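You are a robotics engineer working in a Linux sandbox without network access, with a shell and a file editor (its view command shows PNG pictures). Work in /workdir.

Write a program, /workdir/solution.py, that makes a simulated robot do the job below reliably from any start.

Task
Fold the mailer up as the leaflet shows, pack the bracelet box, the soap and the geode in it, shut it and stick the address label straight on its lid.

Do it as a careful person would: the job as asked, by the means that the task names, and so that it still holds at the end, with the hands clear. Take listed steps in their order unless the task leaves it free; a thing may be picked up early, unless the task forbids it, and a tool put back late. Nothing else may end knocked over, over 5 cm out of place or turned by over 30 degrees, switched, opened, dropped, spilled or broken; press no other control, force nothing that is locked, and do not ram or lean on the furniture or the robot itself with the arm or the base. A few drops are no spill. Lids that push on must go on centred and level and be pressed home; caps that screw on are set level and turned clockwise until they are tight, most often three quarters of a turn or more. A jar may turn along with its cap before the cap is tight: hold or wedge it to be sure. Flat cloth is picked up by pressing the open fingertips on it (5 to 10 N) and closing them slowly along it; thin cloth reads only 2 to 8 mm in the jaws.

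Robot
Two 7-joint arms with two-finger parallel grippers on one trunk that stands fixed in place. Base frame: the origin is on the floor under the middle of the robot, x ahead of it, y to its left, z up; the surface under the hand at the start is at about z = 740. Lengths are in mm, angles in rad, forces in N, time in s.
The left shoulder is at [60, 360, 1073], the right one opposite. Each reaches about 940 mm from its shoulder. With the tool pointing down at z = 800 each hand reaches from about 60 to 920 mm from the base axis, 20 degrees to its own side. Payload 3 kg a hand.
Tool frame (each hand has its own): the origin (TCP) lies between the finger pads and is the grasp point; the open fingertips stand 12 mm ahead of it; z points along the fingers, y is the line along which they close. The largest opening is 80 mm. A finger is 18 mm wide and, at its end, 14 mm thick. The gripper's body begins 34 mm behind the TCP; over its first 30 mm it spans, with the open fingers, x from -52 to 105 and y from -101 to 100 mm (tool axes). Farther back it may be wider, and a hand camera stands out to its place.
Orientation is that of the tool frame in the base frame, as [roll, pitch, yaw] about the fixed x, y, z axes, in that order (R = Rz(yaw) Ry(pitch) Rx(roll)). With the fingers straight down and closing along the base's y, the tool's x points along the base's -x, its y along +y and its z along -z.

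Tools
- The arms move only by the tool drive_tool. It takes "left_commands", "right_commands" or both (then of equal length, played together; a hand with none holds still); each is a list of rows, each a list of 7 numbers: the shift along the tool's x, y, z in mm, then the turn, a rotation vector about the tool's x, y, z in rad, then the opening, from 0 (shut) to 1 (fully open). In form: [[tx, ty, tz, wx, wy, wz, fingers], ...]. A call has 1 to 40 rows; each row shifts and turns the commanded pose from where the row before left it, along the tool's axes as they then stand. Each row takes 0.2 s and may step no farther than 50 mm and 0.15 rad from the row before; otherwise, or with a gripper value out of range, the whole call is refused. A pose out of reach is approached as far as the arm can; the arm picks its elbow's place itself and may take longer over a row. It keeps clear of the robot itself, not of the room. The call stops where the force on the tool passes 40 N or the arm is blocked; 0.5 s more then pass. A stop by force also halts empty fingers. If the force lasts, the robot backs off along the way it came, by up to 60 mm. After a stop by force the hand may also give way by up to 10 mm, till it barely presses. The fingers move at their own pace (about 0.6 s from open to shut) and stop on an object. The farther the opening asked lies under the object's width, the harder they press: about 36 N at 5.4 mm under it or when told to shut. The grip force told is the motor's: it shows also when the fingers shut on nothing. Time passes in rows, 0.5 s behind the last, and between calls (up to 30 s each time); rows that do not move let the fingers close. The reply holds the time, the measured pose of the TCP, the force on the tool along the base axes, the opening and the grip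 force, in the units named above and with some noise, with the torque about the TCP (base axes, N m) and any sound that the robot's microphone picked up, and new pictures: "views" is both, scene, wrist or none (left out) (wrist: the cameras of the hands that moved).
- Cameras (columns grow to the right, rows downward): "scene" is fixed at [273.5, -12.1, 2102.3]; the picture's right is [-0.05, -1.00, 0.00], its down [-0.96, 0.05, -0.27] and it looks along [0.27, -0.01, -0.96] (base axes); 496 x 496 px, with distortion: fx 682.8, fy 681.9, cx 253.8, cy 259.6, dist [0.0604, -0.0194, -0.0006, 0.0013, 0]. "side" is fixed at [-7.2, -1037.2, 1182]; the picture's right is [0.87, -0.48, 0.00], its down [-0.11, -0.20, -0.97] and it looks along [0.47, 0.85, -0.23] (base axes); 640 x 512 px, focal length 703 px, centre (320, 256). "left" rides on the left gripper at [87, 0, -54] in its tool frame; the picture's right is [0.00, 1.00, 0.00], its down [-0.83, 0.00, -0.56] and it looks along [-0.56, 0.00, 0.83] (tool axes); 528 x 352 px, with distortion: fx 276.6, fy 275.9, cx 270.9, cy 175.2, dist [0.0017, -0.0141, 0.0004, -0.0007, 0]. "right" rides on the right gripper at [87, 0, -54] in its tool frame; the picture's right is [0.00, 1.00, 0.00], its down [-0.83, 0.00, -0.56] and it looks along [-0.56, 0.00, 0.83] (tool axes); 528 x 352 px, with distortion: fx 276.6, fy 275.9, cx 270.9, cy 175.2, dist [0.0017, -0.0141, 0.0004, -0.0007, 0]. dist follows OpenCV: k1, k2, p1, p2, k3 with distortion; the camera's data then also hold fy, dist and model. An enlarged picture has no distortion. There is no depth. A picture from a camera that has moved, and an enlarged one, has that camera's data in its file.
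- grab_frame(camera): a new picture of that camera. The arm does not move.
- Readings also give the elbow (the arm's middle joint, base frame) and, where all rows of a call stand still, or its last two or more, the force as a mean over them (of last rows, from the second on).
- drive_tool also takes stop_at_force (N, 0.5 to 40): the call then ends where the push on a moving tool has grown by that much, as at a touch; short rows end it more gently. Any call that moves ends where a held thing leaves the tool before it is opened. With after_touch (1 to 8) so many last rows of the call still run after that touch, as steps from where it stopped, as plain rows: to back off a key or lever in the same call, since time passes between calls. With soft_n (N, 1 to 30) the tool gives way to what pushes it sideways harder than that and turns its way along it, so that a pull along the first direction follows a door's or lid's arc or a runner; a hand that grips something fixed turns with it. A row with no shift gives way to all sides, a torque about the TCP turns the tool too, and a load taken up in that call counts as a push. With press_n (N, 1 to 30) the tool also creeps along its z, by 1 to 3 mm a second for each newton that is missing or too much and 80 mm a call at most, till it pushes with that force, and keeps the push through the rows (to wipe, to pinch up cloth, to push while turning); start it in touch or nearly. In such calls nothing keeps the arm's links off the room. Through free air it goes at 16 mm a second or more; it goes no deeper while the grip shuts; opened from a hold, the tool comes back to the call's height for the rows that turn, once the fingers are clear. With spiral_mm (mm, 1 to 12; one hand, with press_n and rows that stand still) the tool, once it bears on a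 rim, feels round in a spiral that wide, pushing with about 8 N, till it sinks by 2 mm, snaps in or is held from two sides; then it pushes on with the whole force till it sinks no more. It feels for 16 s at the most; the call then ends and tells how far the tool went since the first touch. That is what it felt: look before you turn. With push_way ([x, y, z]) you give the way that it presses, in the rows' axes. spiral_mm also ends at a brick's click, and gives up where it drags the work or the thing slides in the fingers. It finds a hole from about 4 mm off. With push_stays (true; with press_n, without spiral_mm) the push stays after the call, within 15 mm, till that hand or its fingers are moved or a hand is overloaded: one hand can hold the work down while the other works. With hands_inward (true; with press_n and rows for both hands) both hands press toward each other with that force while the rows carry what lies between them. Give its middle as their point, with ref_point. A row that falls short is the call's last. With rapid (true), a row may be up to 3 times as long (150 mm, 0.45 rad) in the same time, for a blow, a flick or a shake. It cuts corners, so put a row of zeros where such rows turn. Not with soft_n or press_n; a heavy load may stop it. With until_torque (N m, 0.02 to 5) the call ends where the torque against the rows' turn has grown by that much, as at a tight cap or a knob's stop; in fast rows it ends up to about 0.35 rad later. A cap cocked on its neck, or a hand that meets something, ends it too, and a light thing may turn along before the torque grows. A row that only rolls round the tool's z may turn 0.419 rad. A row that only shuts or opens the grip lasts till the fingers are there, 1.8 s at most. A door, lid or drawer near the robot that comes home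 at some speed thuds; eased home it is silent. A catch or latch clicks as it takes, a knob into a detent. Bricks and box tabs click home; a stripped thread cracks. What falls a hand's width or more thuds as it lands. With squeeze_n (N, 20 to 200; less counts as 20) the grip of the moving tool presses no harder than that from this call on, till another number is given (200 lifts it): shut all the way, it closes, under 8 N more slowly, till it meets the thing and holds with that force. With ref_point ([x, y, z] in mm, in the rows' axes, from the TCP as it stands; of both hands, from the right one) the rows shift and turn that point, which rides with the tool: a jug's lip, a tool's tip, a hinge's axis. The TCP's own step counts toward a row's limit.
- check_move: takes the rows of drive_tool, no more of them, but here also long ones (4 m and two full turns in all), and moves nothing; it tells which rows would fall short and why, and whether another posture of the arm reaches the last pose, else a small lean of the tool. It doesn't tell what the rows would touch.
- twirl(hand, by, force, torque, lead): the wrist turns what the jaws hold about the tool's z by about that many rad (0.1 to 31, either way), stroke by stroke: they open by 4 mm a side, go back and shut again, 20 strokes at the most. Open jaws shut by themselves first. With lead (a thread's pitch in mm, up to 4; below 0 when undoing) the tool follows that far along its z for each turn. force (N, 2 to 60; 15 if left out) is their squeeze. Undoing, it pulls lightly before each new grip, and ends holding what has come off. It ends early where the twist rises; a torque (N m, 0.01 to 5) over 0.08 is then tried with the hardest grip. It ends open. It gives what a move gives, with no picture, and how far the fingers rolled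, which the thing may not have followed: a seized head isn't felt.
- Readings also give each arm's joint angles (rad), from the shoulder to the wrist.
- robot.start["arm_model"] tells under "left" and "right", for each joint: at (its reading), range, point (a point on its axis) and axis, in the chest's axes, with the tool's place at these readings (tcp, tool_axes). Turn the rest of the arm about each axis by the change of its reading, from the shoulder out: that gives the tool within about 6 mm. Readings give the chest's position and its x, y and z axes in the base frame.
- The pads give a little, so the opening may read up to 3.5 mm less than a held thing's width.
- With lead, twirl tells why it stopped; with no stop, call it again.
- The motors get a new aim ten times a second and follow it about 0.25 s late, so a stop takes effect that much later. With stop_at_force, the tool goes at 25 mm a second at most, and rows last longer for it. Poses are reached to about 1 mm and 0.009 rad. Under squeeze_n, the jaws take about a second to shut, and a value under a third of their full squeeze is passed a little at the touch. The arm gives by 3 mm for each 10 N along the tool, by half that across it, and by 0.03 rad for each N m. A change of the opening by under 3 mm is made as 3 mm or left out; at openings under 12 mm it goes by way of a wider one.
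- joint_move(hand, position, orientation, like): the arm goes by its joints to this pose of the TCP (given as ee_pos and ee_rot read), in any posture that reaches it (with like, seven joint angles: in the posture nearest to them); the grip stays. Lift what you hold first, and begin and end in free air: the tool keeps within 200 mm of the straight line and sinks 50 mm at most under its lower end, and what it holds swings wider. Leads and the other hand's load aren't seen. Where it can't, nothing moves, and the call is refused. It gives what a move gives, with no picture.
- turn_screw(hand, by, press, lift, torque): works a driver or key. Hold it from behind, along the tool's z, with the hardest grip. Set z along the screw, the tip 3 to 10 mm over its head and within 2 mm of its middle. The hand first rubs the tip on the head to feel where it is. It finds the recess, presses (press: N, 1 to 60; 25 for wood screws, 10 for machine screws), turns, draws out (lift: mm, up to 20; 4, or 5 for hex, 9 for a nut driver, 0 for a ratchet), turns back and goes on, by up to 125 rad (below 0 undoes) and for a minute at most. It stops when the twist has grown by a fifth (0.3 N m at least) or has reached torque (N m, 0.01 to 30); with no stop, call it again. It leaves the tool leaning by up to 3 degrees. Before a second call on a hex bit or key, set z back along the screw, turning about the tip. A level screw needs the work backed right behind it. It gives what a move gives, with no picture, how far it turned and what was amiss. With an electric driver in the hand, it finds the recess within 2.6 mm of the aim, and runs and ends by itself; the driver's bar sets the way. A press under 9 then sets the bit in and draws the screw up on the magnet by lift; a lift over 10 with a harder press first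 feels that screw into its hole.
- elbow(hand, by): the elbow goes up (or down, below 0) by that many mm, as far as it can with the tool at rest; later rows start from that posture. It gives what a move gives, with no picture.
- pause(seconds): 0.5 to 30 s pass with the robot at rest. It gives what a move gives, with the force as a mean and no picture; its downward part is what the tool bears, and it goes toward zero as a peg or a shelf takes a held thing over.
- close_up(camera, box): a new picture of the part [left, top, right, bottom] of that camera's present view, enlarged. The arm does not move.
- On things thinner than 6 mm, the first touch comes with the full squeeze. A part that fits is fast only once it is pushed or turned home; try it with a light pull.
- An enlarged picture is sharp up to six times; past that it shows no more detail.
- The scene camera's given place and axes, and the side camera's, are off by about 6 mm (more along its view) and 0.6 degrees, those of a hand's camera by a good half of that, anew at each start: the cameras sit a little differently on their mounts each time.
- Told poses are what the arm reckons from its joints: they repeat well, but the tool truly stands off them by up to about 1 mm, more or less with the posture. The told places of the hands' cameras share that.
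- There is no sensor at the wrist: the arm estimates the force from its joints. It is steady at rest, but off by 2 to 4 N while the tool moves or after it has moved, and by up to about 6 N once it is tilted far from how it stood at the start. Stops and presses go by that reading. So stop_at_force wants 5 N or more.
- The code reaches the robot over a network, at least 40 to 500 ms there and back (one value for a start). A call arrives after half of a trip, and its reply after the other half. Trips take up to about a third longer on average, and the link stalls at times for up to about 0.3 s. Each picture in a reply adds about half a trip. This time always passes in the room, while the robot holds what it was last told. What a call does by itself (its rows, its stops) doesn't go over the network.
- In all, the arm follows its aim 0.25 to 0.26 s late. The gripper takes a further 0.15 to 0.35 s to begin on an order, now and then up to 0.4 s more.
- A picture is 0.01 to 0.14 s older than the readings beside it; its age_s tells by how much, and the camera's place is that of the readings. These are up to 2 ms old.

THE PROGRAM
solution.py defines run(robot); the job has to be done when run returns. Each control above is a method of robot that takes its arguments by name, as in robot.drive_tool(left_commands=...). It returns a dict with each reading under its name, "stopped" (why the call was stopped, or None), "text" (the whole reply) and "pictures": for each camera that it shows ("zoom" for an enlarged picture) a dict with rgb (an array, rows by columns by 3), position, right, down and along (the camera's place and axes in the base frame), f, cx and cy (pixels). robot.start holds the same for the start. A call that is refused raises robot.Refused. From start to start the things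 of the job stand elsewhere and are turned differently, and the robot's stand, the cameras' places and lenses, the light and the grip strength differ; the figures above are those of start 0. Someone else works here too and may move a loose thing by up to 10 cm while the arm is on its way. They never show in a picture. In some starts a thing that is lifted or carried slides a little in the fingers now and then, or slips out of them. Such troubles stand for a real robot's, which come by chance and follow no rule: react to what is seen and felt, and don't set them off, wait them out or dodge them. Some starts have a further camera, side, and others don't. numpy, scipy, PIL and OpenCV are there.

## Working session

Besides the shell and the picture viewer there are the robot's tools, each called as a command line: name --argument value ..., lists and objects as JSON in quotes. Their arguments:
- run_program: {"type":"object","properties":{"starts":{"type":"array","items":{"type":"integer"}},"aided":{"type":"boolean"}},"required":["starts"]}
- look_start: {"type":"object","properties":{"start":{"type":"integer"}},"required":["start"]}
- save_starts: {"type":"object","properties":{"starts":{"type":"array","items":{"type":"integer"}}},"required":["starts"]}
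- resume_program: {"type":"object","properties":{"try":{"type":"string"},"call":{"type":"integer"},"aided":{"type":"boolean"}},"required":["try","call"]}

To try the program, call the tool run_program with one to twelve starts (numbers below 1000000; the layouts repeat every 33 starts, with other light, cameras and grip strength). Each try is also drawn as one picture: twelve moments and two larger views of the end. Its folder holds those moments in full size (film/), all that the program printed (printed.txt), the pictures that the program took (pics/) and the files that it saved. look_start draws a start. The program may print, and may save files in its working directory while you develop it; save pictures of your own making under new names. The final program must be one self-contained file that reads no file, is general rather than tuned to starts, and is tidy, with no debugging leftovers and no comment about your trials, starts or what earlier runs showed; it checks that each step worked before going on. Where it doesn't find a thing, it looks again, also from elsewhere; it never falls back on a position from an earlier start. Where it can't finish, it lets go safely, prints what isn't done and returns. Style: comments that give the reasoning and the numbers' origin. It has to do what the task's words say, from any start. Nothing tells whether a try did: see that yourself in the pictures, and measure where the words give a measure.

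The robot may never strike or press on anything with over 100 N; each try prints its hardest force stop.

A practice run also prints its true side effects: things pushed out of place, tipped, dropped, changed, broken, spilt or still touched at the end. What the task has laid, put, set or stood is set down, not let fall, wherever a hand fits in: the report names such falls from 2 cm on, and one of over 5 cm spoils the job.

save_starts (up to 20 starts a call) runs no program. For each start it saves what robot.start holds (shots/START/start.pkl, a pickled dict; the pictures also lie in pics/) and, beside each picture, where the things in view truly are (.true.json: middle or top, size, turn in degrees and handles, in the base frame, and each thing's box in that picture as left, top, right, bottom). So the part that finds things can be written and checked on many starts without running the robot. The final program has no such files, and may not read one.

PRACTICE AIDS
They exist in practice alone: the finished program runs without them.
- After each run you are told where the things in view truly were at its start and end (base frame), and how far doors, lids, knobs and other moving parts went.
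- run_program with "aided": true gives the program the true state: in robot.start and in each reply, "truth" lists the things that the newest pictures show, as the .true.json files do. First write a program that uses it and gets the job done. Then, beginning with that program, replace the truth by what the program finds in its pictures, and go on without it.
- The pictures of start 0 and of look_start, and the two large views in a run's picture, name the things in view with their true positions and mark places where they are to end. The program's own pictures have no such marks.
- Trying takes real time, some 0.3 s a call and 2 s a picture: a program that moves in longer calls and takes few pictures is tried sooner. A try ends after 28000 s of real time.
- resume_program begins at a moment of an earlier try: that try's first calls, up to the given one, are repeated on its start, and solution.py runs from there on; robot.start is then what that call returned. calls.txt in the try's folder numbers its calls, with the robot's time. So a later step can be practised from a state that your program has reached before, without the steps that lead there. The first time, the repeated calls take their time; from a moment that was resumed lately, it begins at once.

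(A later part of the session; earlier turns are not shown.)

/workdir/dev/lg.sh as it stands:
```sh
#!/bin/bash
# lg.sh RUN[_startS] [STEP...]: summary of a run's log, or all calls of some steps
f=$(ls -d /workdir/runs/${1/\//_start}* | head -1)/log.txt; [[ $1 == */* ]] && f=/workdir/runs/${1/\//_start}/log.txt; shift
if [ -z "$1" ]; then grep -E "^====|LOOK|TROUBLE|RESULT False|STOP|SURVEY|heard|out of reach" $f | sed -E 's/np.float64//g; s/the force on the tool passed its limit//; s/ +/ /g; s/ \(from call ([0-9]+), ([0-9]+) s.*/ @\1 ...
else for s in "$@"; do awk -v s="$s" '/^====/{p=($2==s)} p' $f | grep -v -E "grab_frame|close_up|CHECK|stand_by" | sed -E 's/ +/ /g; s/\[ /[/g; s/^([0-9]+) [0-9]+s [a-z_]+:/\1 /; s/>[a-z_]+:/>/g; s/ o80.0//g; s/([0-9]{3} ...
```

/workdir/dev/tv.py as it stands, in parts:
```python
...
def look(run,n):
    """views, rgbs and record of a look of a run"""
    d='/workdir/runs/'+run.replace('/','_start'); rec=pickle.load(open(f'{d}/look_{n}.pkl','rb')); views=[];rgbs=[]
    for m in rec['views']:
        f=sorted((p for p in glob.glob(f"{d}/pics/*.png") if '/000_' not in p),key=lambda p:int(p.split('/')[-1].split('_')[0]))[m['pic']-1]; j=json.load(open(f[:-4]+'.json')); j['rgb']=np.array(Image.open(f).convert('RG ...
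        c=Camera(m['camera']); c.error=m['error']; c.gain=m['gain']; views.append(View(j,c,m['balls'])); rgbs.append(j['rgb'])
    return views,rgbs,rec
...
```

View /workdir/runs/087_start0/film.png

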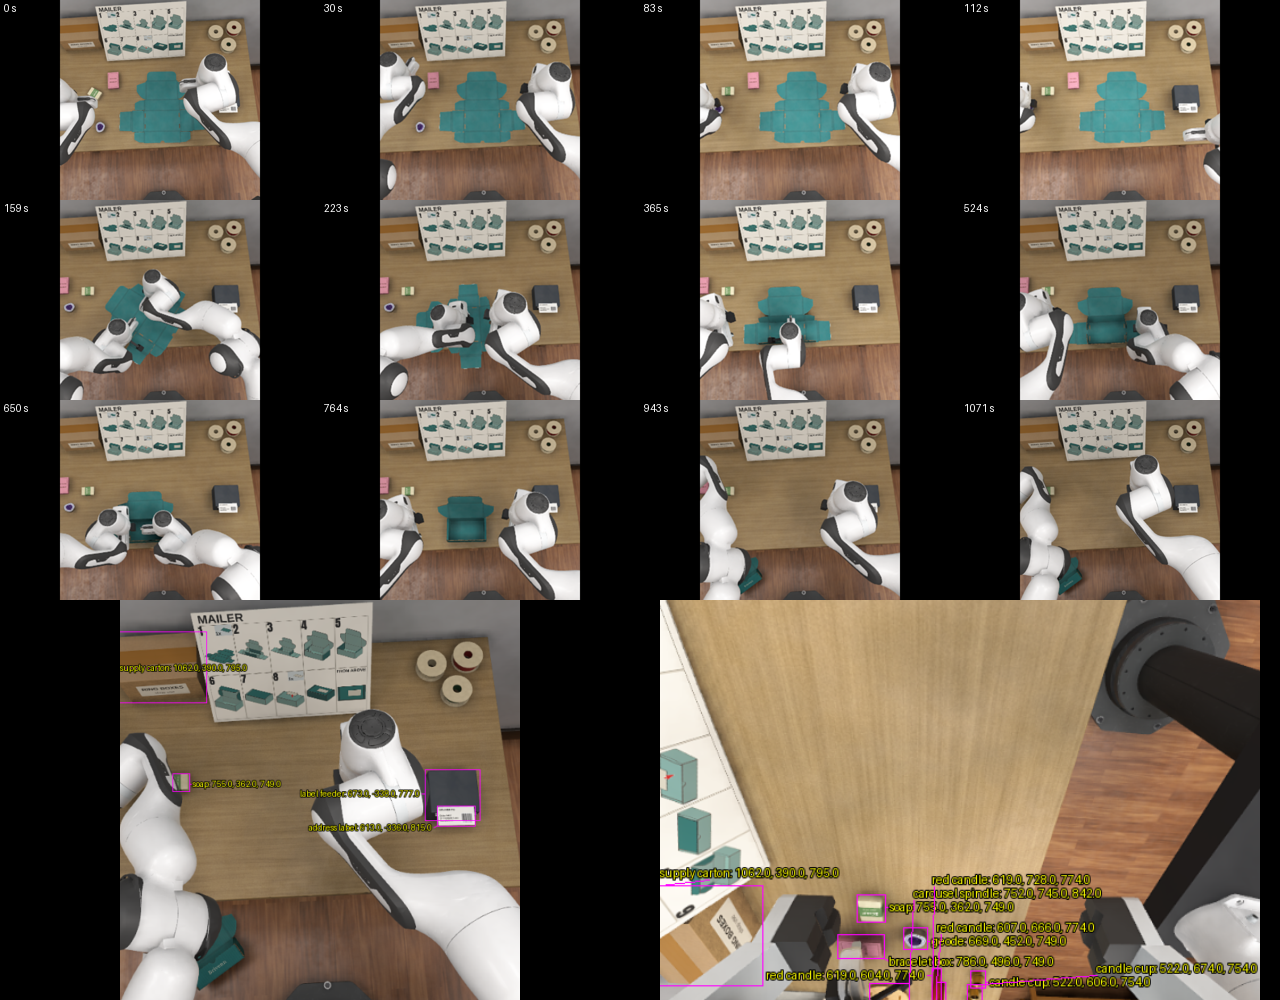

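```bash
cd /workdir && cat > /tmp/c.py <<'E'
exec(open('dev/tv.py').read())
ims=[]
for n in (432,449):
    vs,rgbs,rec=look('087/0',n)
    ims.append(np.hstack([cv2.resize(i,None,fx=300/i.shape[0],fy=300/i.shape[0],interpolation=cv2.INTER_AREA) for i in rgbs]))
w=min(i.shape[1] for i in ims); Image.fromarray(np.vstack([i[:,:w] for i in ims])).save('/tmp/m.png')
E
python3 /tmp/c.py; W=170 dev/lg.sh 087/0 | sed -n '/==== 3/,/==== 6/p';  W=170 dev/lg.sh 087/3 | sed -n '/==== 3/,/==== 7/p' | grep -v "out of reach"
```

```text
==== 3 fold the front wall @136 191s
 LOOK x=565 y=49 yaw=-0 F=22 [0.99]
 LOOK x=565 y=50 yaw=-0 F=78 [0.99]
==== 4 raise the end of the lid @167 248s
 LOOK x=565 y=50(+1.1) yaw=-0 F=78 T=22 [0.99]
==== 5 fold the back wall @188 282s
 LOOK x=565 y=50 yaw=-0 F=76 B=40 T=23 [0.98]
 LOOK x=565 y=50 yaw=-0 F=78 B=75 L=-23 T=6 [0.99]
==== 6 turn the box @215 349s
==== 3 fold the front wall @90 130s
 LOOK x=526 y=-70 yaw=-0 F=21 [0.99]
 TROUBLE a hand did not reach its place
 LOOK x=525 y=-27 yaw=-0 F=65 [0.99]
 LOOK x=524 y=-63 yaw=0 F=65 [0.99]
 LOOK x=525 y=-63(+1.3) yaw=0 F=79 [0.99]
==== 4 raise the end of the lid @157 238s
 LOOK x=524 y=-63(+1.0) yaw=0 F=80 T=20 [0.99]
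==== 5 fold the back wall @179 272s
 LOOK x=524 y=-63(+1.0) yaw=0 F=79 B=32 L=13 T=7 [0.99]
 LOOK x=525 y=-63 yaw=0 F=79 B=31 L=13 T=7 [0.99]
 RESULT False
 LOOK x=525 y=-63 yaw=0 F=79 B=36 L=12 T=7 [0.98]
 LOOK x=525 y=-64 yaw=0 F=80 B=71 L=-16 T=3 [0.99]
==== 6 turn the box @227 374s
 LOOK x=524 y=30 yaw=-90 F=80 B=63 L=-17 T=0(-2.6) [0.99]
==== 7 fold the right ears @239 401s
```

View /tmp/m.png

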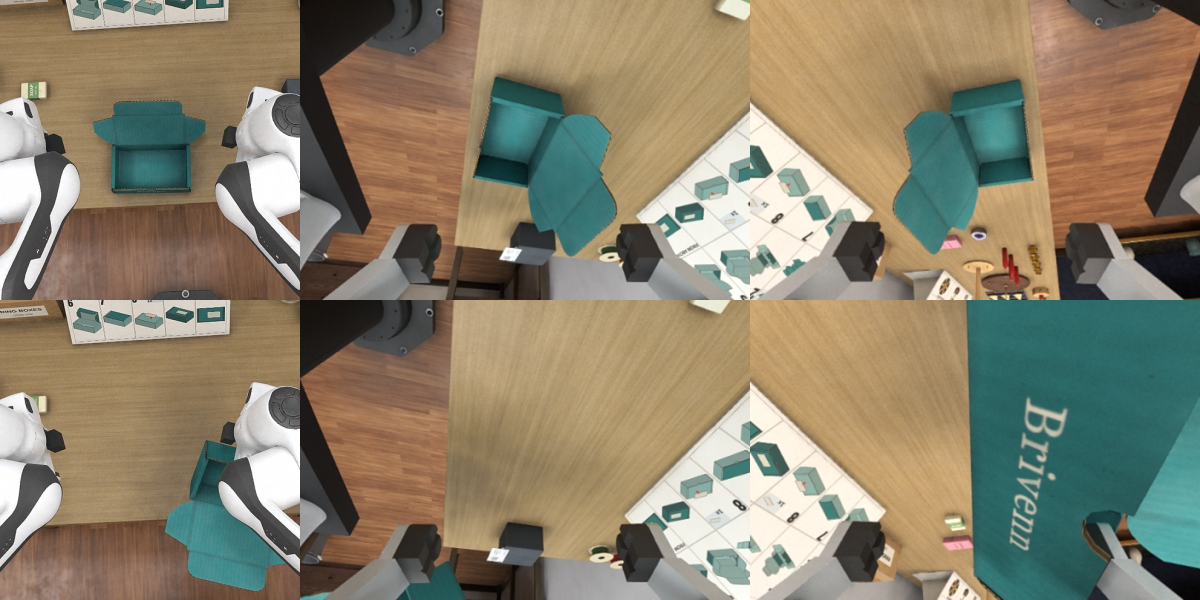

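```bash
cd /workdir && cat > /tmp/c.py <<'E'
exec(open('dev/tv.py').read())
vs,a,rec=look('087/0',449); vs,b,rec=look('087/0',454)
top=np.hstack([a[2],b[2]]); 
z=[cv2.resize(i[i.shape[0]//3:,i.shape[1]//3:],(528,528),interpolation=cv2.INTER_AREA)[120:] for i in (a[0],b[0])]
Image.fromarray(np.vstack([top,np.hstack(z)])).save('/tmp/m.png')
E
python3 /tmp/c.py
```

```text
(no output)
```

View /tmp/m.png

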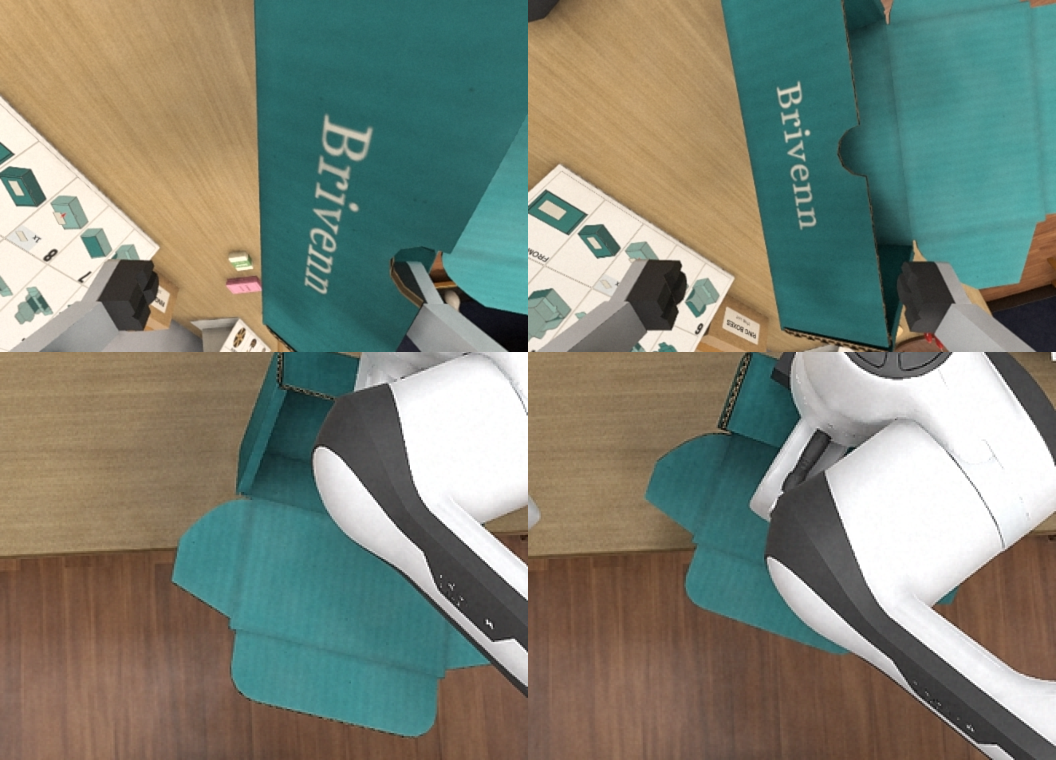

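```bash
cd /workdir && wc -l src/*.py
```

```text
   191 src/a_geometry.py
   353 src/b_vision.py
   373 src/c_motion.py
   262 src/d_plan.py
   864 src/e_steps.py
     9 src/f_run.py
  2052 total
```

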